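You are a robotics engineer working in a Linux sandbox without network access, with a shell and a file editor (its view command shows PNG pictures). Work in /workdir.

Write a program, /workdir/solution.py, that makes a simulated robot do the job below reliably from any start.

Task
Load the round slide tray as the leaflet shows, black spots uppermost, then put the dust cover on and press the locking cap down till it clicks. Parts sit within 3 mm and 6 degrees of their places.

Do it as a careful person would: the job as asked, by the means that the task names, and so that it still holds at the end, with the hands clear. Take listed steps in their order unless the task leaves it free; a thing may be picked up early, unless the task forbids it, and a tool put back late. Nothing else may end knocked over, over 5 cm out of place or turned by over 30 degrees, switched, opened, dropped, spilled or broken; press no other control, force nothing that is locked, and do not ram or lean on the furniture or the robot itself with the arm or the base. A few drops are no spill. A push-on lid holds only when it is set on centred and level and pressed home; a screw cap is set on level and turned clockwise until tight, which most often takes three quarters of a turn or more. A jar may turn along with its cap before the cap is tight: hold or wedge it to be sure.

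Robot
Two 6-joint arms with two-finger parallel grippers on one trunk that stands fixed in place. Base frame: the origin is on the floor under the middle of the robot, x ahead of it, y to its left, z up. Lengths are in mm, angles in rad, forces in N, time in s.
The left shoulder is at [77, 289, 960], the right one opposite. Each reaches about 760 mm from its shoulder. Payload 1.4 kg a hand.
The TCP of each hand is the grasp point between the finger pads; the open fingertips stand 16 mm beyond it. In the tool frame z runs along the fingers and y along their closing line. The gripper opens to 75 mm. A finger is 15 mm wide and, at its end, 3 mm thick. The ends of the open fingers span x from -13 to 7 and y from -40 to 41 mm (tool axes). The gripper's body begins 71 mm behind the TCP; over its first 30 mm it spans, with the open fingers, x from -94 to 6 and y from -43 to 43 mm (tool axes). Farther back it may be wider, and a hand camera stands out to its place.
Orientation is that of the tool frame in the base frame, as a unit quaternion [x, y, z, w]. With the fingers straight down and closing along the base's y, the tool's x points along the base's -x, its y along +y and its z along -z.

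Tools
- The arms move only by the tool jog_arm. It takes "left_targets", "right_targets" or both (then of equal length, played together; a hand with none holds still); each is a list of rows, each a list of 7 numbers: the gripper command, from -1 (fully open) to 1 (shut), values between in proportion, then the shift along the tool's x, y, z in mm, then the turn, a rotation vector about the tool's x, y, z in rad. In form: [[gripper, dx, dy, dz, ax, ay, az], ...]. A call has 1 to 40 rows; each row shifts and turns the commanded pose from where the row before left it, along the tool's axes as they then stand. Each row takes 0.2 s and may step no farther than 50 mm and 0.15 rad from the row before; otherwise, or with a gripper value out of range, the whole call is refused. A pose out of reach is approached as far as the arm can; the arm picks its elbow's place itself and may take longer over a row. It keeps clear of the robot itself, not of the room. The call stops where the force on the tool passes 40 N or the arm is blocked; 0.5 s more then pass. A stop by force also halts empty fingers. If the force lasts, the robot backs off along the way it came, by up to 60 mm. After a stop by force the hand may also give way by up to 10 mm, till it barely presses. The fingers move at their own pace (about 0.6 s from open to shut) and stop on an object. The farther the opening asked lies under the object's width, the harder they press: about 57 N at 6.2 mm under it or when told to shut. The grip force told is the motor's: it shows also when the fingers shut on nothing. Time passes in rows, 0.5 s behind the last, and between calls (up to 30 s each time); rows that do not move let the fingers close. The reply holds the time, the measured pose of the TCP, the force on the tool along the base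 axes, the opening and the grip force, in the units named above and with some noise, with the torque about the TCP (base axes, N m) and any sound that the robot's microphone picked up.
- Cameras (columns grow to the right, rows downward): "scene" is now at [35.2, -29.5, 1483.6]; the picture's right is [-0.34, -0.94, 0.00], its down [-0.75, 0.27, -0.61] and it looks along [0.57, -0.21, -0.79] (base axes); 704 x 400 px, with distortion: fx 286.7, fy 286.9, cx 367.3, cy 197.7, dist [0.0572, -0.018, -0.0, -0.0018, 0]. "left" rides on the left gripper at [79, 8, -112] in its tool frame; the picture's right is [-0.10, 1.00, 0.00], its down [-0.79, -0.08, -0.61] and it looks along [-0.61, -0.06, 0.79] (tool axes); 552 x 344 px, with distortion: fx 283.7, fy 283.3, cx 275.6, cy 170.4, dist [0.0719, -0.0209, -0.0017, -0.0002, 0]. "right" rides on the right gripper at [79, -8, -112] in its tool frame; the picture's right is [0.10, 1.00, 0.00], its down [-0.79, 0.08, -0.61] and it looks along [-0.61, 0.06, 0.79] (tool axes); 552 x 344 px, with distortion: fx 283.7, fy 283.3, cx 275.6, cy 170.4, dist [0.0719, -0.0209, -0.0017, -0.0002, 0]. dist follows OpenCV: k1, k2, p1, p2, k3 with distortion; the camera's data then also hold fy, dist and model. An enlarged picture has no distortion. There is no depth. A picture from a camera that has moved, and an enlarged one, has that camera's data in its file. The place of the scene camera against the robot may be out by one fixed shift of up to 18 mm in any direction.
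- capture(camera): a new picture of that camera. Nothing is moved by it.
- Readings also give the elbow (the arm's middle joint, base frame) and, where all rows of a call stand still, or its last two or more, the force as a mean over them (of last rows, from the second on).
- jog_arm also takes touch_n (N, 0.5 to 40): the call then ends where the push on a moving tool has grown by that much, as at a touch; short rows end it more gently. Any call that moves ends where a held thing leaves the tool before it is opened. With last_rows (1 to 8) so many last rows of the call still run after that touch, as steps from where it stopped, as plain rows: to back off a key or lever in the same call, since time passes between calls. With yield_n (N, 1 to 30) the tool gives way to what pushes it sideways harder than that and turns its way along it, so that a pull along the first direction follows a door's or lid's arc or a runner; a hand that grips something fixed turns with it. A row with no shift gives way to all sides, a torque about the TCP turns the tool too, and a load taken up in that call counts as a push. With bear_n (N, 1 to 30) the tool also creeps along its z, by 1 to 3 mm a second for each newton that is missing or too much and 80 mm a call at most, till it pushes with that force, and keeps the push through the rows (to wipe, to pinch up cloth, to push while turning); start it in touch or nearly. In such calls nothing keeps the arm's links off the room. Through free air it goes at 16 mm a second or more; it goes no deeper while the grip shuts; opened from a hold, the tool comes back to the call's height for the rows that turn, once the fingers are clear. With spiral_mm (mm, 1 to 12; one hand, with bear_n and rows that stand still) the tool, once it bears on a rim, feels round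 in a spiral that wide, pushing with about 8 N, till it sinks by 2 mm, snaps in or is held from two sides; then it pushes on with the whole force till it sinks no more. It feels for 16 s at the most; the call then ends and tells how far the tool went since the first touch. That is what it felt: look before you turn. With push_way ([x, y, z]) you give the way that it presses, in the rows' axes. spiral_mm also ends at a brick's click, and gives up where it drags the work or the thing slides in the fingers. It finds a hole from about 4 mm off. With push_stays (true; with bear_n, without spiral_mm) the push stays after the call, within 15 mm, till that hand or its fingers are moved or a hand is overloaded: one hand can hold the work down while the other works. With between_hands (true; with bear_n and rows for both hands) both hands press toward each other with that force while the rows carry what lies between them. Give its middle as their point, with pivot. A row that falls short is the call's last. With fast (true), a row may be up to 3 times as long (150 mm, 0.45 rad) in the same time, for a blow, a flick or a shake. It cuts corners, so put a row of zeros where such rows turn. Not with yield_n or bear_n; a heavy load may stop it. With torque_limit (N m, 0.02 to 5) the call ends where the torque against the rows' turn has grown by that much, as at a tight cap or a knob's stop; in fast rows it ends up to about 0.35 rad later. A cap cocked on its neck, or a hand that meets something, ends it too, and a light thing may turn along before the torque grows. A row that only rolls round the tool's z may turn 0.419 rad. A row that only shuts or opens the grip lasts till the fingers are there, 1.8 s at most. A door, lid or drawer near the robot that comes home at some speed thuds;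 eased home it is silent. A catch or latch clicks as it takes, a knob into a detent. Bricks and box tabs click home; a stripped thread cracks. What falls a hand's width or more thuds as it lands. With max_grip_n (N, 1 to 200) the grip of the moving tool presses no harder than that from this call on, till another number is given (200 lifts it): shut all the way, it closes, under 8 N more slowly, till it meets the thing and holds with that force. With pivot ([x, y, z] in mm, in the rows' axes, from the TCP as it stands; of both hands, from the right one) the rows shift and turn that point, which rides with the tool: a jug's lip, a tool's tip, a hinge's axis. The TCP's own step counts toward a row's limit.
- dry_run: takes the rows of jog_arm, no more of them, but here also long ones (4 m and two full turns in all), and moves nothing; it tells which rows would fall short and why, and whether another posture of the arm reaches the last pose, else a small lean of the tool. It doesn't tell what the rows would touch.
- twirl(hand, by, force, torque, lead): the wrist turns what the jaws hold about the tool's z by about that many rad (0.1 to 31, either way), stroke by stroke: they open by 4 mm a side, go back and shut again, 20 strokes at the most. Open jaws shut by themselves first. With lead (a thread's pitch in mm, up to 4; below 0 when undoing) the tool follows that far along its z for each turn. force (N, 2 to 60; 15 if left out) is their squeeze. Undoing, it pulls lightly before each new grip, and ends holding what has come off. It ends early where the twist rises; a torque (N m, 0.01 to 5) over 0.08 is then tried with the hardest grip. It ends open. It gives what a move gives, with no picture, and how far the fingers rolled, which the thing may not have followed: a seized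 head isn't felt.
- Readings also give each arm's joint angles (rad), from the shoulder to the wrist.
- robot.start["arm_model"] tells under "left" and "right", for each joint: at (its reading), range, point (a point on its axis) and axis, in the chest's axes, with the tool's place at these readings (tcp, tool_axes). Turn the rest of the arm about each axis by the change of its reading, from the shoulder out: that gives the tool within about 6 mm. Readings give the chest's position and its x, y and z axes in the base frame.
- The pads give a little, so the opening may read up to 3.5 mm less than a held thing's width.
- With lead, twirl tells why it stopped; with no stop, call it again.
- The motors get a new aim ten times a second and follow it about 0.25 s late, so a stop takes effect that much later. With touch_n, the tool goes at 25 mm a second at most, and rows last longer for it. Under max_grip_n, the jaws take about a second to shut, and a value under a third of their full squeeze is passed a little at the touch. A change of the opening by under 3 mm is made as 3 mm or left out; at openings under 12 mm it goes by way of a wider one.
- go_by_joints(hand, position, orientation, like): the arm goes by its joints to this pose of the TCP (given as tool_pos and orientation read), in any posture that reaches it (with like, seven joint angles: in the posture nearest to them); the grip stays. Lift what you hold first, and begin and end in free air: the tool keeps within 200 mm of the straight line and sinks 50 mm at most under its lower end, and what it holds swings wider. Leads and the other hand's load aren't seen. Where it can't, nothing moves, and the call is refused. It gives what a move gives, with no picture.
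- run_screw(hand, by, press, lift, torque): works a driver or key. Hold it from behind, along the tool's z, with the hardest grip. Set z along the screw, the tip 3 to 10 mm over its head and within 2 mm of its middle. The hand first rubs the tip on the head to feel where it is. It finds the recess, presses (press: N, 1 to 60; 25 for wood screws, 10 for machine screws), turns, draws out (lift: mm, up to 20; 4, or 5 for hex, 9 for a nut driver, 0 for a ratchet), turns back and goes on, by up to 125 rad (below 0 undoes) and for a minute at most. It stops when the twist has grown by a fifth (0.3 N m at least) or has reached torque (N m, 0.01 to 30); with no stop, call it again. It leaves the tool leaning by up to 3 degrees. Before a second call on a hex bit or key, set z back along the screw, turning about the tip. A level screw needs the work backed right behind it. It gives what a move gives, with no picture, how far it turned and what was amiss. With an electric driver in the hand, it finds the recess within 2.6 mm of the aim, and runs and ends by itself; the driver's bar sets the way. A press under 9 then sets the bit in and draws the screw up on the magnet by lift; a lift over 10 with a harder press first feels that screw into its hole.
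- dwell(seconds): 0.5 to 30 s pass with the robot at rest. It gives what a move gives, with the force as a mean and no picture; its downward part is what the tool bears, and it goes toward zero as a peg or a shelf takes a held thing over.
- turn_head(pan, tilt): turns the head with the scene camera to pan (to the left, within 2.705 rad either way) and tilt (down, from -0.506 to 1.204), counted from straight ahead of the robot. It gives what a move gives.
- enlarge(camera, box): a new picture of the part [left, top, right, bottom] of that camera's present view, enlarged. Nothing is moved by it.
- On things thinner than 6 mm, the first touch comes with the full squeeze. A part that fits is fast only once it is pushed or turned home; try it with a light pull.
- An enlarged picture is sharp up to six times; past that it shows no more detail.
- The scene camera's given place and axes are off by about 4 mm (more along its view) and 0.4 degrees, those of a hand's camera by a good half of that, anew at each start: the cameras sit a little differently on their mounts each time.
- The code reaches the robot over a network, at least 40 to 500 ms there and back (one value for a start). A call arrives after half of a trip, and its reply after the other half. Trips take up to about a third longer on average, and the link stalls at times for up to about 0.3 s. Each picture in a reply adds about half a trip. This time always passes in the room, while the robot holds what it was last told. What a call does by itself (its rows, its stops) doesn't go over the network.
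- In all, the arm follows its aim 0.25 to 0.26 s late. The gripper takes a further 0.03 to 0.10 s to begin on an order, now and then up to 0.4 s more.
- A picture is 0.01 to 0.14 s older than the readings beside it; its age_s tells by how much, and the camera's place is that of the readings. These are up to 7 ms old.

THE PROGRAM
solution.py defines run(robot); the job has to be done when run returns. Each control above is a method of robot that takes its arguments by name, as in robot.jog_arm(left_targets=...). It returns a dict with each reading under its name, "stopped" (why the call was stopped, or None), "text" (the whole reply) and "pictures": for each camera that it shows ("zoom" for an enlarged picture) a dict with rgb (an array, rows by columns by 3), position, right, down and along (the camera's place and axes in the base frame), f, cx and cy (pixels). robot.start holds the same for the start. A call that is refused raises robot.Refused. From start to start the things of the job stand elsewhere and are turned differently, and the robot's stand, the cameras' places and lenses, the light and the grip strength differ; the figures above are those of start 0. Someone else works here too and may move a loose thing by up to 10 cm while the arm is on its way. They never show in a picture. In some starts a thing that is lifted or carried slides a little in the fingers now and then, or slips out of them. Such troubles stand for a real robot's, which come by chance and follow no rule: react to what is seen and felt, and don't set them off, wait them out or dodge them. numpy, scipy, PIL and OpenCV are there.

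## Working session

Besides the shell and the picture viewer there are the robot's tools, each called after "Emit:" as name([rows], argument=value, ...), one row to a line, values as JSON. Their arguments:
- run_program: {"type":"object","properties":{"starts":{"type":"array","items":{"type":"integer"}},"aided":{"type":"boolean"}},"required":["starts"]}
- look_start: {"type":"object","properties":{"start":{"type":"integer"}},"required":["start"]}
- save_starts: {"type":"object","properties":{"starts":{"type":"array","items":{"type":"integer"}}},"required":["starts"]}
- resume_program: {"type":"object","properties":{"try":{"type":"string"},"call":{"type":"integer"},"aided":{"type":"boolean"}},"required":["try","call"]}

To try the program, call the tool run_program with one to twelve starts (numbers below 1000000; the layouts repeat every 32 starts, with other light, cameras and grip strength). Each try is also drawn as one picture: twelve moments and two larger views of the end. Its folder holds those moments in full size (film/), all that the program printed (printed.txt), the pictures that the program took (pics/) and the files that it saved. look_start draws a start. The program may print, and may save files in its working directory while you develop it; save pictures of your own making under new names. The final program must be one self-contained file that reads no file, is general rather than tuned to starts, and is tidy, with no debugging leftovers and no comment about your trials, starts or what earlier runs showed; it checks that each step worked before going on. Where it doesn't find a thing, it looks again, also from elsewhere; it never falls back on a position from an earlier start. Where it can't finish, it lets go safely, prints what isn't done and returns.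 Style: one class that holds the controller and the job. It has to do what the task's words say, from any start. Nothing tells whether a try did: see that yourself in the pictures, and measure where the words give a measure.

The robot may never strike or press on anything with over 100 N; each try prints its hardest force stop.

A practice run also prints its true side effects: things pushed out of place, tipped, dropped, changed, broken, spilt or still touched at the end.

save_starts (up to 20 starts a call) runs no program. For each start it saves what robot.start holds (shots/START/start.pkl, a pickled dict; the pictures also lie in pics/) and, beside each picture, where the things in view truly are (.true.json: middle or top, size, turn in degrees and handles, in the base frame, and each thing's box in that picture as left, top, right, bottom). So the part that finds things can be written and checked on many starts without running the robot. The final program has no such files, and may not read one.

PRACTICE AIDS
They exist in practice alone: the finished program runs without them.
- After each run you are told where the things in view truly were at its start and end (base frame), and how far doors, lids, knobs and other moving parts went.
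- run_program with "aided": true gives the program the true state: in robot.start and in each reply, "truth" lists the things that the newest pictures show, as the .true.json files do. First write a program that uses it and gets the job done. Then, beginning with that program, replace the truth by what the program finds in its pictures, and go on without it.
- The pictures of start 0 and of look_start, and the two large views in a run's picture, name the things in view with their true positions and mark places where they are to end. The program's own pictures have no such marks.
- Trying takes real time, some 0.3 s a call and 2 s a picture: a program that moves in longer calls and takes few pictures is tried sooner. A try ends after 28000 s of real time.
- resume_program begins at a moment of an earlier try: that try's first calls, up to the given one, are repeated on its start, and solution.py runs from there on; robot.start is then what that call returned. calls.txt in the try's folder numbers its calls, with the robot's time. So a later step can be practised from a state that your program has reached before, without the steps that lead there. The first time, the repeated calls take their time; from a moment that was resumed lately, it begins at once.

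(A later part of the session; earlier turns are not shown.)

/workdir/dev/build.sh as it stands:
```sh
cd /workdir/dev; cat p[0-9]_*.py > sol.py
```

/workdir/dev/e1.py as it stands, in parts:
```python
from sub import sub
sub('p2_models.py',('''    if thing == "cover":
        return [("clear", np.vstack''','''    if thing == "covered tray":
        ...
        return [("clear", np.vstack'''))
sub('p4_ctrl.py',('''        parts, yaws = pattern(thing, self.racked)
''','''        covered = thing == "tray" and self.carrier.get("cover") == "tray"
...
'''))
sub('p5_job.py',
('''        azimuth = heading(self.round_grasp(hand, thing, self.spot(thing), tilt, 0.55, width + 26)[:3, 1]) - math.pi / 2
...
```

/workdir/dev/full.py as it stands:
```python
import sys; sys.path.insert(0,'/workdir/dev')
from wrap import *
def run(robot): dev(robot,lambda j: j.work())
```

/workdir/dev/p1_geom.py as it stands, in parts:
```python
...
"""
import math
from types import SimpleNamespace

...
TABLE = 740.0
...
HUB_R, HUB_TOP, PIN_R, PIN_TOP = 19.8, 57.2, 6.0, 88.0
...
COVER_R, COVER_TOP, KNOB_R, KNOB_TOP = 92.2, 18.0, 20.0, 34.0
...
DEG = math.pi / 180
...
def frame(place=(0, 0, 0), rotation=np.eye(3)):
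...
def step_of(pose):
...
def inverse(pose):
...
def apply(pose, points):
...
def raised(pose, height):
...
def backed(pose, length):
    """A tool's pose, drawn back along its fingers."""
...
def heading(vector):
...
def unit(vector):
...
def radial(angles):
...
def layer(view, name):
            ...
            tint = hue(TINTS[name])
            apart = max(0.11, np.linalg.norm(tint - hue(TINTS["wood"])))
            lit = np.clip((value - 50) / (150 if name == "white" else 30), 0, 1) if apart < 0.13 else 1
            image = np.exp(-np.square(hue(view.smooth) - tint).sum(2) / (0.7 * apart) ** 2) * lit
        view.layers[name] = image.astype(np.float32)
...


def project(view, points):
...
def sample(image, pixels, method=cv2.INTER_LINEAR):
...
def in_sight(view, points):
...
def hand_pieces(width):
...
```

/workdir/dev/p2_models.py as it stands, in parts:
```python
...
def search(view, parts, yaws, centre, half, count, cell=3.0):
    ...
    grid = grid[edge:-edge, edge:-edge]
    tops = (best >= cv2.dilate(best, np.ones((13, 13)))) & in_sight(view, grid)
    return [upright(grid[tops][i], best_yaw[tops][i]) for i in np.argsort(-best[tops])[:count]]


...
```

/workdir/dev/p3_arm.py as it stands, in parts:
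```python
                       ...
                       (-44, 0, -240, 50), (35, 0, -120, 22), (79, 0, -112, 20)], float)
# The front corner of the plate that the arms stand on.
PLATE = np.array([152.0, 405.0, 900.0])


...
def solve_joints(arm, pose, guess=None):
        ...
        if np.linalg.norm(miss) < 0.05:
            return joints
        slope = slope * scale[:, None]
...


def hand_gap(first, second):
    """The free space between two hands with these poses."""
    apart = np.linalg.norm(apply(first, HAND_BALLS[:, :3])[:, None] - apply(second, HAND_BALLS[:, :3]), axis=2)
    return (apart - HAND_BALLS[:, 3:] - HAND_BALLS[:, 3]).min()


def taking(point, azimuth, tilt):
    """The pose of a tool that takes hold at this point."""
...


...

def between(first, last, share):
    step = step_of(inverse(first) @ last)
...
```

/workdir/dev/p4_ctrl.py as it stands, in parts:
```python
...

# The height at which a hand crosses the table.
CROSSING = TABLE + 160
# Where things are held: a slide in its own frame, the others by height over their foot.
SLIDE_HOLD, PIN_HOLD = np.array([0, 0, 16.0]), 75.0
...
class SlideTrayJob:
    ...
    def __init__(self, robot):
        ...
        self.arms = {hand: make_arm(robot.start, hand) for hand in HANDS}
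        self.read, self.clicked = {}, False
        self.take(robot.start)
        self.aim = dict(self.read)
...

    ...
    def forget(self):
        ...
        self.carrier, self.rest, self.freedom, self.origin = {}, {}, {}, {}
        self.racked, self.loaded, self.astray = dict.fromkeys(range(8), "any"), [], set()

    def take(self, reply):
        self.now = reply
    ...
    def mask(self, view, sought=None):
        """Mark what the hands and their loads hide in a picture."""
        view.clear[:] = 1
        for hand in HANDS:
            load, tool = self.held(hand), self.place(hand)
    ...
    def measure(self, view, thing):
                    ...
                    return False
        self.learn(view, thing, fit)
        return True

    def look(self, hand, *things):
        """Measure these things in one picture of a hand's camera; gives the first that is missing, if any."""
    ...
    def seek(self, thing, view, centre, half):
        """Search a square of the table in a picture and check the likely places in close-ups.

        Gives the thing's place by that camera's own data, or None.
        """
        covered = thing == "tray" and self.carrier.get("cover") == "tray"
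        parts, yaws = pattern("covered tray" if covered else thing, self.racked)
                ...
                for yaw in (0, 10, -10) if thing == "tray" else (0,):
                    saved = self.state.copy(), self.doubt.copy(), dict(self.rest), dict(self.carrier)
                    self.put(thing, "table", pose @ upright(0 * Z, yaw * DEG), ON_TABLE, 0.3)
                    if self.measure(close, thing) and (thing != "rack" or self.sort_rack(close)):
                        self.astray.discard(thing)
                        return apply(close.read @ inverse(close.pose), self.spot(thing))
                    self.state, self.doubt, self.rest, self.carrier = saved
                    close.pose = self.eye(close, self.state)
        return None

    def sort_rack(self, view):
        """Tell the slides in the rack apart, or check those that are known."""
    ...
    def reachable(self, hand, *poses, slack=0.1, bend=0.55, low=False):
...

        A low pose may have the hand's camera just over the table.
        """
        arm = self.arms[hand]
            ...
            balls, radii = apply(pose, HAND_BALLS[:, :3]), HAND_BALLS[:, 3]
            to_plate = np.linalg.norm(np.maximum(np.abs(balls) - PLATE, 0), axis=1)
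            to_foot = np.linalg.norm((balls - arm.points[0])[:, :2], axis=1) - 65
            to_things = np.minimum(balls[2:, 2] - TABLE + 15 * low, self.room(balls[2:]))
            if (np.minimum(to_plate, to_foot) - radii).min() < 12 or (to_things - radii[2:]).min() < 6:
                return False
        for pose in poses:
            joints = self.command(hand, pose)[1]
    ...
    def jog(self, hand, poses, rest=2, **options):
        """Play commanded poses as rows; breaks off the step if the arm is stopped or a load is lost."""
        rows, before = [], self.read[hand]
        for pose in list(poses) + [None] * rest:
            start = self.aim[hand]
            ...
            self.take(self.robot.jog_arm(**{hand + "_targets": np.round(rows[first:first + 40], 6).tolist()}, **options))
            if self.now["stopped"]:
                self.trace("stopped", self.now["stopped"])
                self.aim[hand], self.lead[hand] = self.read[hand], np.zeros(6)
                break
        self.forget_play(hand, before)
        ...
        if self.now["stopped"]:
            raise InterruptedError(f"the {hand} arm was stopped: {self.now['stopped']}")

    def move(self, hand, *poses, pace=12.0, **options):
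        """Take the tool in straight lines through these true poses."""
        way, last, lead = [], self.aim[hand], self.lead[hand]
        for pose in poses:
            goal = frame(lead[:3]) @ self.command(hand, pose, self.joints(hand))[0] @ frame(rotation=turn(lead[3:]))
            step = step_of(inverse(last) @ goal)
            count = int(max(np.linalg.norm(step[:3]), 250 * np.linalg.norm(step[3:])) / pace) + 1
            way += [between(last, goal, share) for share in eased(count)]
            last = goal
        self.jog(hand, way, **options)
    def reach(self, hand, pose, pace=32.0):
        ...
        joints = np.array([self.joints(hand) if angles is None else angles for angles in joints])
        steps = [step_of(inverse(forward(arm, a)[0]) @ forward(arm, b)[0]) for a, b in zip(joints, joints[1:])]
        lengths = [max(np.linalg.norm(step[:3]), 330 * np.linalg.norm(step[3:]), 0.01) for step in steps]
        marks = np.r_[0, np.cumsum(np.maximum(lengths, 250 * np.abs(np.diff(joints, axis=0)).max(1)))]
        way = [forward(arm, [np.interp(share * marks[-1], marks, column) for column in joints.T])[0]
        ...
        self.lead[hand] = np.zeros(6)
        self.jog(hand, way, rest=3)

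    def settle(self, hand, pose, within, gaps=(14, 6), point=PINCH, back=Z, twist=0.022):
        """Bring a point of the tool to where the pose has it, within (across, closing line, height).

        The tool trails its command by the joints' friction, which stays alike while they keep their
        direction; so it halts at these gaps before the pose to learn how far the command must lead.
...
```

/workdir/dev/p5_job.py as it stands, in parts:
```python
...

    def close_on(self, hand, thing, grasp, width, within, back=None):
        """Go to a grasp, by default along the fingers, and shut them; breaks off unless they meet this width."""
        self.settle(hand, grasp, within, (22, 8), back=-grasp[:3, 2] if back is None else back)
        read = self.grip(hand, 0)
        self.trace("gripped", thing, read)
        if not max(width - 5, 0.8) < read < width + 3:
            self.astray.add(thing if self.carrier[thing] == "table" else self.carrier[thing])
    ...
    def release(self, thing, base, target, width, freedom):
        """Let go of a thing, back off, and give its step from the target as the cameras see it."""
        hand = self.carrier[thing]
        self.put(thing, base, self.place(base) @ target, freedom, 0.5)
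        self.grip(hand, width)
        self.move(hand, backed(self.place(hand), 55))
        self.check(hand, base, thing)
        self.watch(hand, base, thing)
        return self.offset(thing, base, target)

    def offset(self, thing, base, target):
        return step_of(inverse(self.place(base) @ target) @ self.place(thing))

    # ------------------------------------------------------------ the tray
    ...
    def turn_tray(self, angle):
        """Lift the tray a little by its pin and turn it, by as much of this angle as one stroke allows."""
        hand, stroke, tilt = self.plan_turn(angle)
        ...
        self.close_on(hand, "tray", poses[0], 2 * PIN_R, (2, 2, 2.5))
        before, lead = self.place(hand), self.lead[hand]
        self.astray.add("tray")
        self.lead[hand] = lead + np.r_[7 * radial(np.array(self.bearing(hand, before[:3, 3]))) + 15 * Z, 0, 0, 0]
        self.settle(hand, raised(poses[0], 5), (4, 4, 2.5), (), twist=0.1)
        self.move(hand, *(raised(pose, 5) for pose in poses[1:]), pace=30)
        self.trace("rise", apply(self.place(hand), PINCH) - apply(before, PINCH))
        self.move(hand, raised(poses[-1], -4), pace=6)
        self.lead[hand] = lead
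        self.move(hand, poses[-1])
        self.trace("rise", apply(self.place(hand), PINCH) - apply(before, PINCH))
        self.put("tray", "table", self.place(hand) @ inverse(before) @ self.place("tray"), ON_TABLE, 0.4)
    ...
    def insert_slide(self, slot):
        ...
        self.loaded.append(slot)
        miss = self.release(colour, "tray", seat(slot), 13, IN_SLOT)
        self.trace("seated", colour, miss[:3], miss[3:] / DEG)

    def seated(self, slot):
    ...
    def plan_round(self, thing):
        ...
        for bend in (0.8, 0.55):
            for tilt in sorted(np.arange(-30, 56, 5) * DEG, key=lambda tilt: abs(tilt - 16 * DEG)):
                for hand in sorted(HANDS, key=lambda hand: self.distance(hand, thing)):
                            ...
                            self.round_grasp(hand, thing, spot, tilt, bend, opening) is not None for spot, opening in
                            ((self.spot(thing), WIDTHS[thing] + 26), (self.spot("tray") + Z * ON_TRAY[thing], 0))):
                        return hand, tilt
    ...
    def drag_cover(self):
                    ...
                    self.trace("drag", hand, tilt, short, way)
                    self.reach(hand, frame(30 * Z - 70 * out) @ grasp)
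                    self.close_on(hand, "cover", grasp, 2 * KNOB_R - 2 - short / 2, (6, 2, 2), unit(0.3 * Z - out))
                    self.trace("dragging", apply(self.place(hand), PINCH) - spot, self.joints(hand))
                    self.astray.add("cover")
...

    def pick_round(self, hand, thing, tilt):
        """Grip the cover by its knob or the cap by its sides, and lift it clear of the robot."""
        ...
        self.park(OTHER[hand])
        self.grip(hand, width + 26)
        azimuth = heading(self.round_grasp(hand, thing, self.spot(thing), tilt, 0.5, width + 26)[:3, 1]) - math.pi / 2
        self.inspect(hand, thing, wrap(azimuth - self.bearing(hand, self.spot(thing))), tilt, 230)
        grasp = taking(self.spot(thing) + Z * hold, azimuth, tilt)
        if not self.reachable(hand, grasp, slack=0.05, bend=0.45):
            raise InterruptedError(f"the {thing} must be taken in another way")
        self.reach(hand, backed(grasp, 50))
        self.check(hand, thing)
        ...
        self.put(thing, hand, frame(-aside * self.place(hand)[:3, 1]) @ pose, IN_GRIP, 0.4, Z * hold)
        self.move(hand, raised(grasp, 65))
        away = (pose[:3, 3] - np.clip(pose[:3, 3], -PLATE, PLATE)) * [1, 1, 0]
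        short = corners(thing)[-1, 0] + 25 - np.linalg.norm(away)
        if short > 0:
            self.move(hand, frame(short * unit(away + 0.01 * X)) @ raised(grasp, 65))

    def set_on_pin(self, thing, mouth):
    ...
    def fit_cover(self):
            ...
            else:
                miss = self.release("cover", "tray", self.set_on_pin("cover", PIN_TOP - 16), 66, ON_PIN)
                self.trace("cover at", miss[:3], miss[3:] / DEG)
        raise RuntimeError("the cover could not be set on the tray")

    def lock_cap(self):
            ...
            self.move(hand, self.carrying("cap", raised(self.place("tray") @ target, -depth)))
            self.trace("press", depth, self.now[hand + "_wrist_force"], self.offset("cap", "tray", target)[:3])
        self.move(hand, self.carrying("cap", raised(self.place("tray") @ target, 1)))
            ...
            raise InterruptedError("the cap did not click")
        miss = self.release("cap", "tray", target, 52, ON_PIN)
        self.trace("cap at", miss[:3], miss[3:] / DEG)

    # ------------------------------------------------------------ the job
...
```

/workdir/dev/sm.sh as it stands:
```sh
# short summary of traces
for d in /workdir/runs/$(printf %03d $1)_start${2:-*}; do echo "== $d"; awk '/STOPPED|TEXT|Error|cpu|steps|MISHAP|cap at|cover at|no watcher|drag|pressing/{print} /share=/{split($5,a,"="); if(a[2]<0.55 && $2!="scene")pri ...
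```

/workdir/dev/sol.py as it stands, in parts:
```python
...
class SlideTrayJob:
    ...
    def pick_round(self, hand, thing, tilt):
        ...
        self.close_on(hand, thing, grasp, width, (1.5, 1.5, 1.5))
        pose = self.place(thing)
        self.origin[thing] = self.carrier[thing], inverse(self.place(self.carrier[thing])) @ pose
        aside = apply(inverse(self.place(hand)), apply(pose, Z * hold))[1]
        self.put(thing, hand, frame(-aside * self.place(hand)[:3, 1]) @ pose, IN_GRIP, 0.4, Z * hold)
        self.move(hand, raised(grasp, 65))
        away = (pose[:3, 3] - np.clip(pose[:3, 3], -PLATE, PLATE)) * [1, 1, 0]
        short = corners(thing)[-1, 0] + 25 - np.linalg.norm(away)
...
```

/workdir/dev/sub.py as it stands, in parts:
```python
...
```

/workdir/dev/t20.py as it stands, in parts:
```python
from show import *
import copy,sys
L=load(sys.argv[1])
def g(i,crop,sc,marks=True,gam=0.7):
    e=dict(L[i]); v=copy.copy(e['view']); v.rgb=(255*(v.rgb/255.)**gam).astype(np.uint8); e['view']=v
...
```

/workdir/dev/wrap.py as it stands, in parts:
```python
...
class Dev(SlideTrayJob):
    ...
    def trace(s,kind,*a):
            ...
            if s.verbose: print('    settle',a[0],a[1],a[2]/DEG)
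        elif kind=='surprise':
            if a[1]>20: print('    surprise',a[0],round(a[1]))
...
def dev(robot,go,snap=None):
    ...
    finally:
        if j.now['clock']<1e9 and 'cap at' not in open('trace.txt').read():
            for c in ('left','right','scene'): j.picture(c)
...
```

View /workdir/pics/a.png

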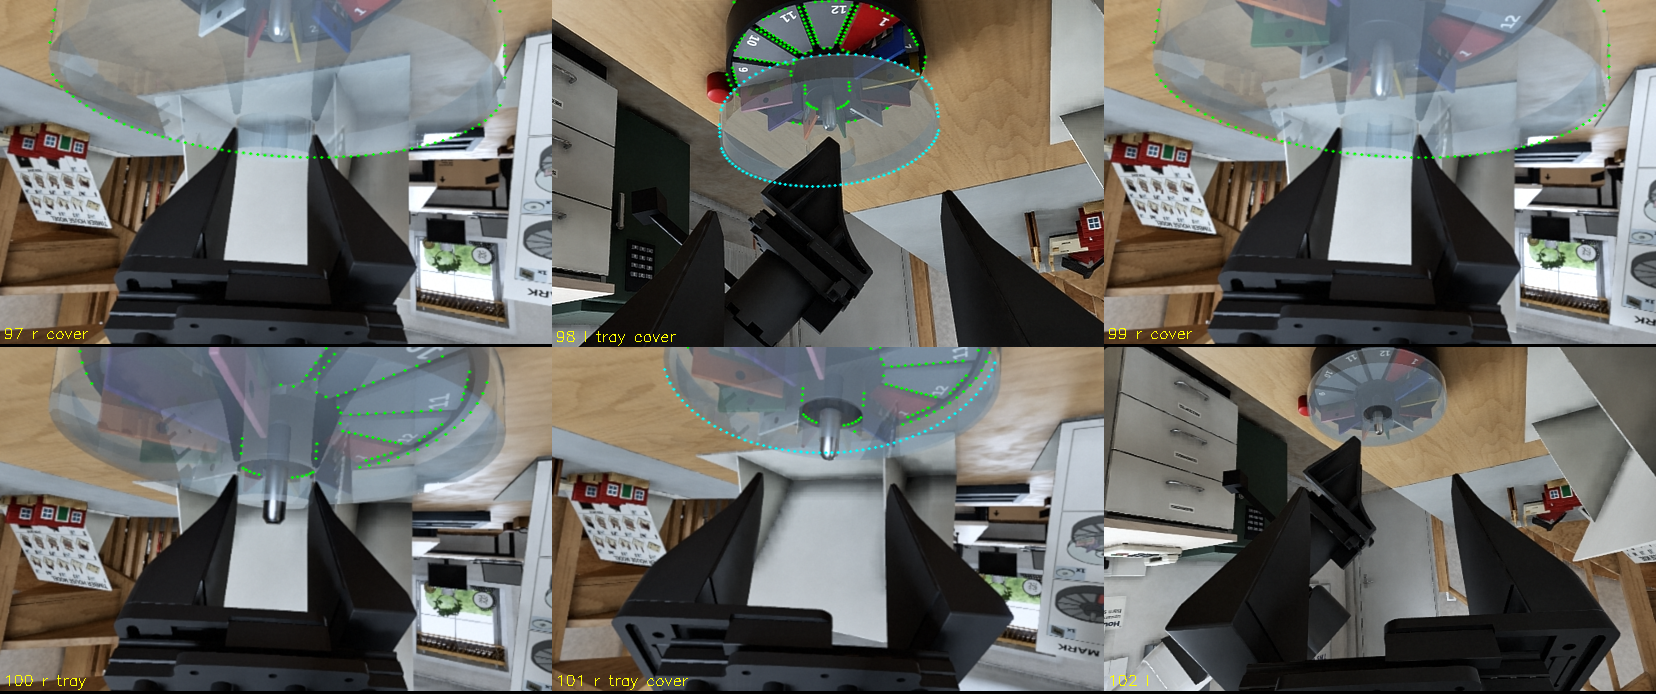

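```bash
cd /workdir/dev; sed -n '/MARK cover/,/dragged/p' ../runs/029_start6/trace.txt | grep -v "share=0.[0-3]" | cut -c1-150 | head -40; python3 show.py 29_6 "[85,86,87,88,89,90]" 3 0.8
```

```text
[296] t=464.6 MARK cover
#86 right cover n=74 share=0.89 [-3.  -3.  -0.7] [-0.4  0.1 -4.1]
[300] t=475.7 drag right 66 0 [-106.3  -28.2   -0. ]
    settle 22 [-2.1  0.5 -3.8] [0.  0.1 0.1]
    settle 8 [-1.  -0.3 -1.1] [ 0.  -0.   0.1]
    settle 0 [-2.9  0.1 -3.9] [0.  0.5 0. ]
    settle 0 [-2.2  0.2 -0.8] [0.  0.2 0.1]
[306] t=485.3 gripped cover 41.0
[306] t=485.3 MISHAP the right hand missed the cover
[306] t=485.3 MARK mishap
Mishap: the right hand missed the cover.
[311] t=489.2 find cover
#91 scene cover n=90 share=0.95 [-6.8  6.7  0.2] [-0.1  0.  -2.6]
[315] t=496.1 MARK cover
#92 right cover n=72 share=0.88 [-2.6  0.8 -0.8] [-0.3  0.1 -4.4]
[318] t=503.0 drag right 66 0 [-106.3  -28.1   -0. ]
    settle 22 [-2.2  1.4 -3.9] [-0.2  0.2 -0.1]
    settle 8 [-1.8 -0.1 -1.7] [ 0.2 -0.1  0.1]
    settle 0 [-1.3 -0.  -1.4] [0.1 0.2 0.2]
[323] t=511.9 gripped cover 37.8
[323] t=511.9 dragging [ 1.2 -0.5 37.9] [-0.   1.5  0.6 -0.1  1.5  0. ]
[324] t=516.7 dragging [-104.5  -26.2   37.4] 37.8
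[326] t=519.7 find cover
#94 scene cover n=88 share=0.93 [-10.7   2.5   0.1] [-0.  -0.  -2.4]
[330] t=525.9 dragged [-96.4 -24.6  -0. ]
```

View /workdir/pics/a.png

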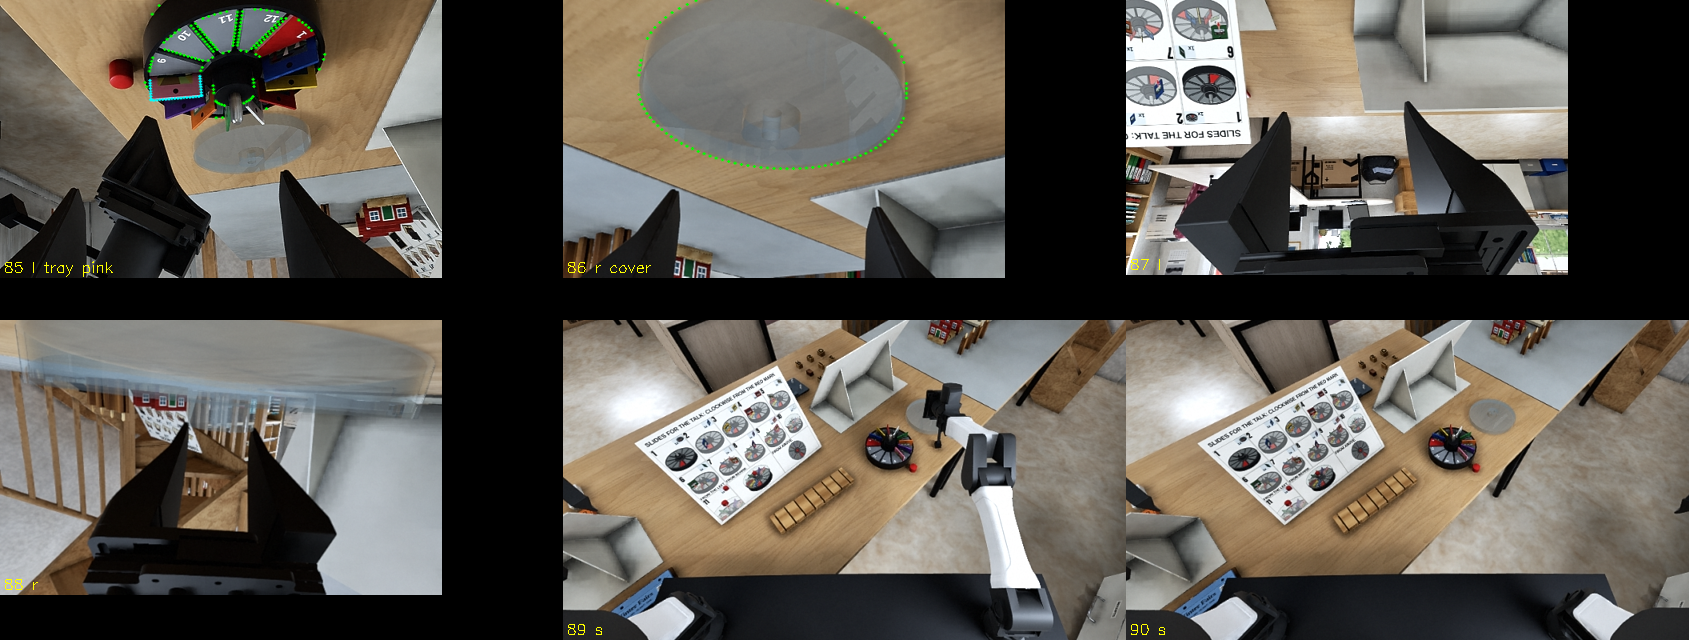

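```bash
cd /workdir/dev; for s in 0 6 1 15; do echo == $s; grep -A9 " turn " ../runs/029_start$s/trace.txt | grep "turn\|rise" | cut -c1-100; grep "rise" ../runs/029_start$s/trace.txt | cut -c1-60 | awk 'NR%2==0' ; done 2>&1 | head -70
```

```text
== 0
[91] t=162.3 turn right 55.26 45.0
[101] t=185.2 rise [-4.1 -5.5  0.4]
[103] t=188.6 rise [-4.3 -4.8 -0.9]
[160] t=288.3 turn right 63.03 45.0
[170] t=312.2 rise [ 3.4 -7.1  2. ]
[172] t=315.4 rise [ 1.9 -8.9 -0.6]
[234] t=420.6 turn right 77.36 55.0
[244] t=444.8 rise [ -1.2 -11.3  -0. ]
[246] t=448.1 rise [ -1.7 -11.2  -1.4]
[103] t=188.6 rise [-4.3 -4.8 -0.9]
[172] t=315.4 rise [ 1.9 -8.9 -0.6]
[246] t=448.1 rise [ -1.7 -11.2  -1.4]
== 6
[84] t=134.7 turn right 71.7 45.0
[94] t=155.4 rise [  7.9 -12.8   1.6]
[96] t=158.2 rise [  6.6 -14.2   0.2]
[179] t=283.6 turn right 91.96 55.0
[252] t=396.3 turn right 65.9 45.0
[96] t=158.2 rise [  6.6 -14.2   0.2]
[194] t=310.8 rise [ -0.5 -12.6  -0. ]
[267] t=423.5 rise [ -4.4 -15.   -0.8]
== 1
[31] t=58.5 turn right -80.06 35.0
[40] t=78.3 rise [-8.3  5.1  1.3]
[42] t=81.3 rise [-7.9  4.8  0.1]
[134] t=221.3 turn right 78.16 35.0
[144] t=244.0 rise [ -2.9 -11.4   1.6]
[146] t=247.0 rise [ -3.4 -10.8  -0.3]
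[231] t=381.2 turn right 97.4 35.0
[42] t=81.3 rise [-7.9  4.8  0.1]
[146] t=247.0 rise [ -3.4 -10.8  -0.3]
[246] t=409.3 rise [-8.  -8.6  0.1]
== 15
[110] t=166.8 turn right 89.06 15.0
[210] t=321.9 turn right 89.38 15.0
[123] t=192.1 rise [ 0.8 -1.2  8.8]
    surprise 0 127
[223] t=346.7 rise [ 2.2 -1.1  9.9]
    surprise 0 21
```

```bash
cd /workdir/dev; cat > e2.py <<'E'
from sub import sub
sub('p3_arm.py',('''# The front corner of the plate that the arms stand on.
PLATE = np.array([152.0, 405.0, 900.0])
''','''# Points all over an open gripper.
HAND_SKIN = np.unique(np.vstack([(piece[:, None] + piece).reshape(-1, 3) / 2 for piece in hand_pieces(56)]), axis=0)
# The middle and the half sizes of the plate that the arms stand on.
PLATE, PLATE_HALF = np.array([0, 0, 823.0]), np.array([162, 440, 30.0])
'''),
('''def taking(''','''def from_plate(points):
    """The shortest ways from the robot's plate to these points."""
    return points - np.clip(points, PLATE - PLATE_HALF, PLATE + PLATE_HALF)


def taking('''))
sub('p2_models.py',('''& in_sight(view, grid)
''','''& (sample(np.ones_like(view.clear), project(view, grid)) > 0)
'''))
sub('p4_ctrl.py',
('''# The height at which a hand crosses the table.
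CROSSING = TABLE + 160
''','''# The height at which a hand crosses the table, and that of the leaflets that stand round the parts.
CROSSING, LEAFLET_TOP = TABLE + 160, TABLE + 285
COMPASS = radial(np.arange(24) * math.tau / 24)
'''),
('''        self.read, self.clicked = {}, False
''','''        self.read, self.clicked, self.margin = {}, False, 16.0
'''),
('''        self.racked, self.loaded, self.astray = dict.fromkeys(range(8), "any"), [], set()
''','''        self.racked, self.loaded, self.astray = dict.fromkeys(range(8), "any"), [], set()
        self.ground, self.home = np.abs(COMPASS) @ PLATE_HALF + 60, {}
'''),
('''        """Mark what the hands and their loads hide in a picture."""
        view.clear[:] = 1
''','''        """Mark what the robot's plate, the hands and their loads hide in a picture."""
        view.clear[:] = 1
        for y in np.arange(-10, 10) / 10:
            piece = PLATE + PLATE_HALF * [(x, y + dy, z) for x in (0, 1) for dy in (0, 0.1) for z in (-1, 1)]
            if apply(inverse(view.pose), piece)[:, 2].min() > 5:
                blank(view, piece, 3)
'''),
('''        self.learn(view, thing, fit)
        return True
''','''        self.learn(view, thing, fit)
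        self.astray.discard(thing)
        return True
'''),
('''        """Search a square of the table in a picture and check the likely places in close-ups.

        Gives the thing's place by that camera's own data, or None.
        """
''','''        """Look for a thing in its place on another; else search a square of the table and check close-ups.

        Gives the thing's place by that camera's own data, or None.
        """
        base = self.carrier.get(thing, "table")
        if base != "table":
            close = self.close_up(view, apply(self.place(base), corners(base)), 40)
            if self.measure(close, base) and self.measure(close, thing):
                return self.spot(thing)
'''),
('''                    saved = self.state.copy(), self.doubt.copy(), dict(self.rest), dict(self.carrier)
''','''                    saved = copy.deepcopy((self.state, self.doubt, self.rest, self.carrier, self.freedom, self.astray))
'''),
('''                        self.astray.discard(thing)
                        return apply(close.read @ inverse(close.pose), self.spot(thing))
                    self.state, self.doubt, self.rest, self.carrier = saved
''','''                        self.note_ground(thing)
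                        return apply(close.read @ inverse(close.pose), self.spot(thing))
                    self.state, self.doubt, self.rest, self.carrier, self.freedom, self.astray = saved
'''),
('''    def sort_rack(self, view):''','''    def note_ground(self, thing):
        """Note where a thing was found; the table round it and from there to the robot counts as free."""
        self.home[thing] = self.spot(thing)
        ends = apply(self.place(thing), np.outer([-1, 1], berth(7)[:3, 3]) * (thing == "rack"))
        self.ground = np.maximum(self.ground, (ends @ COMPASS.T).max(0) + 100)

    def sort_rack(self, view):'''),
('''        A low pose may have the hand's camera just over the table.
        """''','''        A low pose may have the hand's camera just over the table. Under the height of the leaflets,
        which lean away from the parts, the hand has to stay over the free ground.
        """'''),
('''            to_plate = np.linalg.norm(np.maximum(np.abs(balls) - PLATE, 0), axis=1)
            to_foot = np.linalg.norm((balls - arm.points[0])[:, :2], axis=1) - 65
            to_things = np.minimum(balls[2:, 2] - TABLE + 15 * low, self.room(balls[2:]))
            if (np.minimum(to_plate, to_foot) - radii).min() < 12 or (to_things - radii[2:]).min() < 6:
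                return False
''','''            heights = balls[:, 2] - TABLE
            to_foot = np.linalg.norm((balls - arm.points[0])[:, :2], axis=1) - 55
            to_leaflets = np.maximum((self.ground - balls @ COMPASS.T).min(1) + 0.25 * heights, balls[:, 2] - LEAFLET_TOP)
            to_rest = np.min([heights + 15 * low, self.room(balls), np.linalg.norm(from_plate(balls), axis=1)], axis=0)
            to_robot = min((to_foot - radii).min(), np.linalg.norm(from_plate(apply(pose, HAND_SKIN)), axis=1).min())
            if to_robot < self.margin or (to_leaflets < radii).any() or (to_rest - radii)[2:].min() < 6:
                return False
'''),
('''        """Play commanded poses as rows; breaks off the step if the arm is stopped or a load is lost."""
        rows, before = [], self.read[hand]
''','''        """Play commanded poses as rows; breaks off the step if the arm stops or falls short, or a load is lost."""
        rows, before, short = [], self.read[hand], 0.0
'''),
('''            if self.now["stopped"]:
                self.trace("stopped", self.now["stopped"])
                self.aim[hand], self.lead[hand] = self.read[hand], np.zeros(6)
''','''            if self.now["stopped"] or "out of reach" in self.now["text"]:
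                self.trace("stopped", self.now["stopped"])
                short = apart(self.aim[hand], self.read[hand])
                self.aim[hand], self.lead[hand] = self.read[hand], np.zeros(6)
'''),
('''            raise InterruptedError(f"the {hand} arm was stopped: {self.now['stopped']}")
''','''            raise InterruptedError(f"the {hand} arm was stopped: {self.now['stopped']}")
        if short > 20:
            self.margin += 4
            raise InterruptedError(f"the {hand} arm fell short")
'''),
('''            step = step_of(inverse(last) @ goal)
            count = int(max(np.linalg.norm(step[:3]), 250 * np.linalg.norm(step[3:])) / pace) + 1
            way += [between(last, goal, share) for share in eased(count)]
''','''            way += [between(last, goal, share) for share in eased(int(apart(last, goal) / pace) + 1)]
'''),
('''        steps = [step_of(inverse(forward(arm, a)[0]) @ forward(arm, b)[0]) for a, b in zip(joints, joints[1:])]
        lengths = [max(np.linalg.norm(step[:3]), 330 * np.linalg.norm(step[3:]), 0.01) for step in steps]
''','''        lengths = [apart(forward(arm, a)[0], forward(arm, b)[0], 330) + 0.01 for a, b in zip(joints, joints[1:])]
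'''),
('''        self.jog(hand, way, rest=3)
''','''        self.jog(hand, way, rest=3)
        self.trace("lag", apart(self.aim[hand], self.read[hand]))
        if apart(self.aim[hand], self.read[hand]) > 35:
            self.aim[hand] = self.read[hand]
            raise InterruptedError(f"the {hand} arm did not arrive")
'''))
sub('p1_geom.py',('import math\n','import copy\nimport math\n'))
sub('p3_arm.py',('''def between(first''','''def apart(first, last, lever=250):
    """How far two poses are apart, with a turn counted by its way at the end of a lever."""
    step = step_of(inverse(first) @ last)
    return max(np.linalg.norm(step[:3]), lever * np.linalg.norm(step[3:]))


def between(first'''),
('''    apart = np.linalg.norm(apply(first, HAND_BALLS[:, :3])[:, None] - apply(second, HAND_BALLS[:, :3]), axis=2)
    return (apart - ''','''    gaps = np.linalg.norm(apply(first, HAND_BALLS[:, :3])[:, None] - apply(second, HAND_BALLS[:, :3]), axis=2)
    return (gaps - '''))
sub('p1_geom.py',('''            apart = max(0.11''','''            span = max(0.11'''),('''if apart < 0.13''','''if span < 0.13'''),('(0.7 * apart)','(0.7 * span)'))
sub('p5_job.py',
('''    def close_on(self, hand, thing, grasp, width, within, back=None):
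        """Go to a grasp, by default along the fingers, and shut them; breaks off unless they meet this width."""
        self.settle(hand, grasp, within, (22, 8), back=-grasp[:3, 2] if back is None else back)
''','''    def close_on(self, hand, thing, grasp, width, within):
        """Go along the fingers to a grasp and shut them; breaks off unless they meet about this width."""
        self.settle(hand, grasp, within, (22, 8), back=-grasp[:3, 2])
'''),
('''max(width - 5, 0.8) < read < width + 3''','''max(width - 5, 0.8) < read < 1.1 * width + 2.5'''),
('''        """Let go of a thing, back off, and give its step from the target as the cameras see it."""''','''        """Let go of a thing and back off; breaks off the step unless a camera then sees it there."""'''),
('''        self.grip(hand, width)
        self.move(hand, backed(self.place(hand), 55))
        self.check(hand, base, thing)
        self.watch(hand, base, thing)
        return self.offset(thing, base, target)

    def offset(self, thing, base, target):
        return step_of(inverse(self.place(base) @ target) @ self.place(thing))
''','''        self.astray.add(thing)
        self.grip(hand, width)
        self.move(hand, backed(self.place(hand), 55))
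        self.look(hand, base, thing)
        self.watch(hand, base, thing)
        self.trace("released", thing, step_of(inverse(self.place(base) @ target) @ self.place(thing)) * [1, 1, 1, 57, 57, 57])
        if thing in self.astray:
            self.astray.add(base)
            raise InterruptedError(f"the {name_of(thing)} is not seen in its place")
'''),
('''        miss = self.release(colour, "tray", seat(slot), 13, IN_SLOT)
        self.trace("seated", colour, miss[:3], miss[3:] / DEG)
''','''        self.release(colour, "tray", seat(slot), 13, IN_SLOT)
'''),
('''                miss = self.release("cover", "tray", self.set_on_pin("cover", PIN_TOP - 16), 66, ON_PIN)
                self.trace("cover at", miss[:3], miss[3:] / DEG)
''','''                self.release("cover", "tray", self.set_on_pin("cover", PIN_TOP - 16), 66, ON_PIN)
'''),
('''        miss = self.release("cap", "tray", target, 52, ON_PIN)
        self.trace("cap at", miss[:3], miss[3:] / DEG)
''','''        self.release("cap", "tray", target, 52, ON_PIN)
'''),
(''', self.offset("cap", "tray", target)[:3])''',''', self.spot("cap") - apply(self.place("tray"), target[:3, 3]))'''),
('''        self.trace("rise", apply(self.place(hand), PINCH) - apply(before, PINCH))
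        self.move(hand, raised(poses[-1], -4), pace=6)
        self.lead[hand] = lead
        self.move(hand, poses[-1])
''','''        self.settle(hand, raised(last, 5), (3, 3, 4), (), twist=0.1)
        self.trace("rise", apply(self.place(hand), PINCH) - apply(before, PINCH))
        self.move(hand, raised(last, -4), pace=6)
        self.lead[hand] = self.lead[hand] - heave
        self.move(hand, last)
'''),
('''        before, lead = self.place(hand), self.lead[hand]
        self.astray.add("tray")
        self.lead[hand] = lead + np.r_[7 * radial(np.array(self.bearing(hand, before[:3, 3]))) + 15 * Z, 0, 0, 0]
        self.settle(hand, raised(poses[0], 5), (4, 4, 2.5), (), twist=0.1)
''','''        before, lead = self.place(hand), self.lead[hand]
        last = frame(np.clip(self.home["tray"] - self.spot("tray"), -15, 15)) @ poses[-1]
        self.astray.add("tray")
        self.lead[hand] = lead + np.r_[7 * radial(np.array(self.bearing(hand, before[:3, 3]))) + 15 * Z, 0, 0, 0]
        self.settle(hand, raised(poses[0], 5), (4, 4, 2.5), (), twist=0.1)
        heave = self.lead[hand] - lead
'''),
('''        """Lift the tray a little by its pin and turn it, by''','''        """Lift the tray a little by its pin and turn it on its place, by'''),
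('''                    self.reach(hand, frame(30 * Z - 70 * out) @ grasp)
                    self.close_on(hand, "cover", grasp, 2 * KNOB_R - 2 - short / 2, (6, 2, 2), unit(0.3 * Z - out))
''','''                    self.reach(hand, backed(grasp, 70))
                    self.close_on(hand, "cover", grasp, 2 * KNOB_R - short / 2, (6, 2, 2))
'''),
('''        self.move(hand, raised(grasp, 65))
        away = (pose[:3, 3] - np.clip(pose[:3, 3], -PLATE, PLATE)) * [1, 1, 0]
        short = corners(thing)[-1, 0] + 25 - np.linalg.norm(away)
        if short > 0:
            self.move(hand, frame(short * unit(away + 0.01 * X)) @ raised(grasp, 65))
''','''        way = self.way_out(pose[:3, 3], corners(thing)[-1, 0])
        if way.any():
            self.move(hand, raised(grasp, 14), frame(way) @ raised(grasp, 14), pace=8)
        self.move(hand, frame(way) @ raised(grasp, 65))
'''),
('''    def pick_round(self''','''    def way_out(self, spot, radius):
        """The shortest level way that takes a round thing from under the robot's plate, if possible past the others."""
        ways = np.vstack([length * COMPASS for length in range(0, 180, 10)])
        ways = ways[np.linalg.norm(from_plate(spot + ways)[:, :2], axis=1) > radius + 15]
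        crowding = np.maximum(radius + 5 - self.room(spot + ways), 0) * ways.any(1)
        return ways[np.argmin(np.linalg.norm(ways, axis=1) + 3 * crowding)]

    def pick_round(self'''),
('''        self.grip(hand, width + 26)
        azimuth = heading(self.round_grasp(hand, thing, self.spot(thing), tilt, 0.5, width + 26)[:3, 1]) - math.pi / 2
''','''        self.grip(hand, width + 20)
        azimuth = heading(self.round_grasp(hand, thing, self.spot(thing), tilt, 0.55, width + 20)[:3, 1]) - math.pi / 2
'''),
('''WIDTHS[thing] + 26), (self''','''WIDTHS[thing] + 20), (self'''),
('''np.arange(-30, 56, 5)''','''np.arange(-45, 56, 5)'''),
('''        if not self.reachable(hand, grasp, slack=0.05, bend=0.45):
            raise InterruptedError(f"the {thing} must be taken in another way")
''','''        if not self.reachable(hand, grasp, slack=0.05, bend=0.45):
            raise InterruptedError(f"the {thing} must be taken in another way")
'''),
)
sub('wrap.py',("""        elif kind=='surprise':""","""        elif kind=='lag':
            if a[0]>18: print('    LAG',round(a[0]))
        elif kind=='surprise':"""),("'cap at' not in","'released cap' not in"))
E
python3 e2.py; sh build.sh; sed -i 's/cap at|cover at/released c|LAG|Not done|Gave up/' sm.sh; sed -i "s/^    return j$/    for k in ('tray','cover','cap','rack'): j.note_ground(k)\n    return j/" t22.py; python3 t22.py
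```

```text
0 [None, ('r', 40), ('r', 97, 55), ('r', -97, 55)] r30 r30 r30 r30 r30 r30 r30 r30 10.1
1 [('r', 55), ('r', 30), ('r', 97, 35), ('r', -97, 35)] r25 r25 r25 r20 r25 r25 r25 r25 8.2
2 [('r', 20), ('r', 25), ('r', 97, 35), ('r', -97, 35)] l25 l25 l25 l25 l25 l25 l25 l25 3.9
3 [('r', 15), ('r', 15), ('r', 97, 15), ('r', -97, 15)] l25 l25 l25 l25 l25 l25 l25 l25 3.9
4 [('r', 15), ('r', 15), ('r', 97, 15), ('r', -97, 15)] l35 l30 l30 l30 l30 l30 l30 l30 3.8
5 [('r', 15), ('r', 30), ('r', 97, 15), ('r', -97, 15)] l25 l25 l30 l25 l30 l25 l25 l25 4.2
6 [None, ('r', 40), ('r', 97, 55), ('r', -97, 55)] r30 r30 r30 r35 r30 r30 r35 r30 10.1
7 [('r', 15), ('r', 15), ('r', 97, 15), ('r', -97, 15)] r35 l30 r30 l40 l30 r35 l30 r40 4.7
8 [('r', 15), ('r', 45), ('r', 97, 15), ('r', -97, 15)] r35 l35 r30 l35 r40 r35 l35 r40 6.3
9 [('r', 20), ('r', 20), ('r', 97, 25), ('r', -97, 25)] l50 l45 l45 l45 l45 l45 l45 l45 4.6
10 [('r', 15), ('r', 20), ('r', 97, 15), ('r', -97, 15)] l25 l25 l25 l25 l25 l25 l25 l25 3.9
11 [('r', 20), ('r', 20), ('r', 97, 25), ('r', -97, 25)] l40 l40 l40 l40 l40 l40 l50 l40 3.6
12 [('r', 15), ('r', 15), ('r', 97, 25), ('r', -97, 25)] r50 l35 r50 l35 l35 r50 l35 l35 3.3
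13 [('r', 15), ('r', 15), ('r', 97, 15), ('r', -97, 15)] l25 l25 r30 l25 l25 r35 l25 l25 3.5
14 [('r', 15), ('r', 15), ('r', 97, 15), ('r', -97, 15)] l25 l25 l25 l25 l25 l25 l25 l25 3.5
15 [('r', -5), ('r', 15), ('r', 97, 15), ('r', -97, 15)] l35 l40 l35 -- l35 l30 l50 l30 2.5
```

```bash
cd /workdir/dev; cat > t31.py <<'E'
from t22 import *
np.set_printoptions(precision=1,suppress=True,linewidth=200)
j=job(15)
for free in (0,1):
  if free: j.ground+=1000
  for tilt in (40,45,50,55,60,65):
    g=j.slide_grasp('left','white',tilt*DEG)
    print(free,tilt,[j.reachable('left',p,bend=0.45) for p in (g,backed(g,55),raised(g,70))],np.round(np.array(j.facings('left',tilt*DEG,0.45))/DEG), j.command('left',g)[1], j.room(apply(g,HAND_BALLS[:,:3]))-HAND_BALLS[:,3])
print(j.way_out(j.spot('cover'),92))
E
python3 t31.py; grep "plan white" ../runs/029_start15/trace.txt
```

```text
0 40 [False, False, False] [-40. -30. -20. -10.   0.  10.  20.  30.  40.] None [-12.6  10.3  36.8  93.3 134.2 181.8  82.1  92. ]
0 45 [False, True, False] [-30. -20. -10.   0.  10.  20.  30.  40.] None [-13.1   9.2  34.1  90.8 131.8 179.5  80.9  92. ]
0 50 [True, True, False] [-30. -20. -10.   0.  10.  20.  30.  40.] [ 0.1  1.4  0.5  0.7  0.9 -0.8] [-13.6   7.7  31.3  88.4 129.7 177.5  80.1  92.4]
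0 55 [True, False, True] [-30. -20. -10.   0.  10.  20.  30.  40.] [ 0.1  1.3  0.7  0.5  0.8 -0.7] [-14.    5.9  28.6  86.2 127.7 175.7  79.5  93.1]
0 60 [False, False, True] [-30. -20. -10.   0.  10.  20.  30.  40.] [ 0.1  1.2  0.9  0.3  0.7 -0.7] [-14.    3.7  26.1  84.2 126.  174.2  79.4  93. ]
0 65 [False, False, True] [-30. -20. -10.   0.  10.  20.  30.  40.] [ 0.1  1.2  1.   0.1  0.7 -0.6] [-14.    1.1  23.7  82.4 124.5 172.9  79.6  91.9]
1 40 [False, False, False] [-40. -30. -20. -10.   0.  10.  20.  30.  40.] None [-12.6  10.3  36.8  93.3 134.2 181.8  82.1  92. ]
1 45 [False, True, False] [-30. -20. -10.   0.  10.  20.  30.  40.] None [-13.1   9.2  34.1  90.8 131.8 179.5  80.9  92. ]
1 50 [True, True, False] [-30. -20. -10.   0.  10.  20.  30.  40.] [ 0.1  1.4  0.5  0.7  0.9 -0.8] [-13.6   7.7  31.3  88.4 129.7 177.5  80.1  92.4]
1 55 [True, True, True] [-30. -20. -10.   0.  10.  20.  30.  40.] [ 0.1  1.3  0.7  0.5  0.8 -0.7] [-14.    5.9  28.6  86.2 127.7 175.7  79.5  93.1]
1 60 [True, True, True] [-30. -20. -10.   0.  10.  20.  30.  40.] [ 0.1  1.2  0.9  0.3  0.7 -0.7] [-14.    3.7  26.1  84.2 126.  174.2  79.4  93. ]
1 65 [True, True, True] [-30. -20. -10.   0.  10.  20.  30.  40.] [ 0.1  1.2  1.   0.1  0.7 -0.6] [-14.    1.1  23.7  82.4 124.5 172.9  79.6  91.9]
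[164.2 -44.    0. ]
[110] t=166.8 plan white left 55.0 89.06
[129] t=200.0 plan white left 55.0 0.0
```

```bash
cd /workdir/dev; cat > e3.py <<'E'
from sub import sub
sub('p4_ctrl.py',('''        self.home[thing] = self.spot(thing)
        ends = apply(self.place(thing), np.outer([-1, 1], berth(7)[:3, 3]) * (thing == "rack"))
        self.ground = np.maximum(self.ground, (ends @ COMPASS.T).max(0) + 100)
''','''        pose = self.place(thing)
        front = math.copysign(150, inverse(pose)[0, 3]) * X
        points = [berth(i)[:3, 3] + shift for i in (0, 7) for shift in (0, front)] if thing == "rack" else [0 * Z]
        self.ground = np.maximum(self.ground, (apply(pose, points) @ COMPASS.T).max(0) + 100)
        self.home[thing] = pose[:3, 3]
'''))
E
python3 e3.py; sh build.sh; python3 t22.py | tail -1; cp full.py ../solution.py
```

```text
15 [('r', -5), ('r', 15), ('r', 97, 15), ('r', -97, 15)] l35 l40 l35 l55 l35 l30 l50 l30 2.5
```

Emit:
run_program(starts=[15,6,2,5,8,12,13])

```text
start 15: the program ran to its end; ended at 294 s after 190 calls; force stops 0; side effects: none; picture: runs/031_start15/film.png
truly, at the start (base frame, mm): round slide tray middle [430.0, -194.0, 784.0], turned -112.0 degrees; blue slide middle [519.0, 61.0, 771.0], turned -153.0 degrees; yellow slide middle [615.0, 111.0, 771.0], turned -153.0 degrees; red slide middle [455.0, 28.0, 771.0], turned -153.0 degrees; white slide middle [678.0, 144.0, 771.0], turned -153.0 degrees; green slide middle [583.0, 95.0, 771.0], turned -153.0 degrees; orange slide middle [487.0, 45.0, 771.0], turned -153.0 degrees; purple slide middle [646.0, 128.0, 771.0], turned -153.0 degrees; pink slide middle [551.0, 78.0, 771.0], turned -153.0 degrees; dust cover middle [184.0, -435.0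, 757.0], turned -61.0 degrees; locking cap middle [249.0, -286.0, 750.0], turned 90.0 degrees; type leaflet middle [468.0, -503.0, 873.0], turned 45.0 degrees; slide sorter middle [567.0, 86.0, 751.0], turned -153.0 degrees
truly, at the end (base frame, mm): round slide tray middle [426.0, -196.0, 784.0], turned -23.0 degrees; blue slide middle [404.0, -249.0, 771.0], turned -23.0 degrees; yellow slide middle [380.0, -230.0, 771.0], turned -53.0 degrees; red slide middle [370.0, -202.0, 771.0], turned -83.0 degrees; white slide middle [678.0, 144.0, 771.0], turned -152.0 degrees; green slide middle [582.0, 94.0, 771.0], turned -152.0 degrees; orange slide middle [487.0, 45.0, 771.0], turned -152.0 degrees; purple slide middle [646.0, 128.0, 771.0], turned -152.0 degrees; pink slide middle [550.0, 78.0, 771.0], turned -152.0 degrees; dust cover middle [184.0, -435.0, 757.0], turned -61.0 degrees; locking cap middle [249.0, -286.0, 750.0], turned 90.0 degrees; type leaflet middle [468.0, -503.0, 873.0], turned 45.0 degrees

start 6: the simulator could not run this start; take another

start 2: the program ran to its end; ended at 630 s after 396 calls; force stops 0; side effects: none; picture: runs/031_start2/film.png
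truly, at the start (base frame, mm): round slide tray middle [512.0, -29.0, 784.0], turned -136.0 degrees; blue slide middle [524.0, 234.0, 771.0], turned -110.0 degrees; yellow slide middle [560.0, 335.0, 771.0], turned -110.0 degrees; red slide middle [499.0, 166.0, 771.0], turned -110.0 degrees; white slide middle [585.0, 403.0, 771.0], turned -110.0 degrees; green slide middle [548.0, 302.0, 771.0], turned -110.0 degrees; orange slide middle [511.0, 200.0, 771.0], turned -110.0 degrees; purple slide middle [573.0, 369.0, 771.0], turned -110.0 degrees; pink slide middle [536.0, 268.0, 771.0], turned -110.0 degrees; dust cover middle [553.0, -307.0, 757.0], turned -74.0 degrees; locking cap middle [397.0, -245.0, 750.0], turned 12.0 degrees; black divider middle [445.0, 730.0, 756.0], turned -90.0 degrees; slide sorter middle [542.0, 285.0, 751.0], turned -110.0 degrees; front cover middle [535.0, 730.0, 756.0], turned -90.0 degrees
truly, at the end (base frame, mm): round slide tray middle [508.0, -31.0, 784.0], turned 52.0 degrees; blue slide middle [553.0, -67.0, 771.0], turned 52.0 degrees; yellow slide middle [529.0, -84.0, 771.0], turned 22.0 degrees; red slide middle [500.0, -87.0, 771.0], turned -8.0 degrees; white slide middle [473.0, -75.0, 771.0], turned -38.0 degrees; green slide middle [456.0, -52.0, 771.0], turned -68.0 degrees; orange slide middle [452.0, -23.0, 771.0], turned -98.0 degrees; purple slide middle [464.0, 5.0, 771.0], turned -128.0 degrees; pink slide middle [487.0, 22.0, 771.0], turned -158.0 degrees; dust cover middle [509.0, -31.0, 799.0], turned -42.0 degrees; locking cap middle [508.0, -31.0, 827.0], turned 42.0 degrees

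start 5: the simulator could not run this start; take another

start 8: the program ran to its end; ended at 634 s after 388 calls; force stops 0; side effects: none; picture: runs/031_start8/film.png
truly, at the start (base frame, mm): round slide tray middle [481.0, -162.0, 784.0], turned -115.0 degrees; blue slide middle [516.0, 85.0, 771.0], turned -64.0 degrees; yellow slide middle [469.0, 182.0, 771.0], turned -64.0 degrees; red slide middle [547.0, 20.0, 771.0], turned -64.0 degrees; white slide middle [438.0, 247.0, 771.0], turned -64.0 degrees; green slide middle [485.0, 150.0, 771.0], turned -64.0 degrees; orange slide middle [531.0, 52.0, 771.0], turned -64.0 degrees; purple slide middle [453.0, 215.0, 771.0], turned -64.0 degrees; pink slide middle [500.0, 117.0, 771.0], turned -64.0 degrees; dust cover middle [483.0, -491.0, 757.0], turned -124.0 degrees; locking cap middle [630.0, -49.0, 750.0], turned -180.0 degrees; black divider middle [444.0, 630.0, 756.0], turned -90.0 degrees; slide sorter middle [492.0, 133.0, 751.0], turned -64.0 degrees; front cover middle [535.0, 630.0, 756.0], turned -90.0 degrees; yellow ticket pad middle [448.0, 800.0, 758.0], turned -90.0 degrees; ribbed board middle [535.0, 715.0, 747.0], turned -90.0 degrees
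truly, at the end (base frame, mm): round slide tray middle [478.0, -164.0, 784.0], turned 167.0 degrees; blue slide middle [491.0, -109.0, 771.0], turned 167.0 degrees; yellow slide middle [517.0, -124.0, 771.0], turned 137.0 degrees; red slide middle [532.0, -149.0, 771.0], turned 107.0 degrees; white slide middle [533.0, -177.0, 771.0], turned 77.0 degrees; green slide middle [519.0, -203.0, 771.0], turned 47.0 degrees; orange slide middle [494.0, -219.0, 771.0], turned 16.0 degrees; purple slide middle [464.0, -220.0, 771.0], turned -14.0 degrees; pink slide middle [438.0, -206.0, 771.0], turned -43.0 degrees; dust cover middle [479.0, -165.0, 799.0], turned -82.0 degrees; locking cap middle [478.0, -164.0, 827.0], turned -155.0 degrees; black divider middle [444.0, 630.0, 756.0], turned -90.0 degrees

start 12: the simulator could not run this start; take another

start 13: the simulator could not run this start; take another
```

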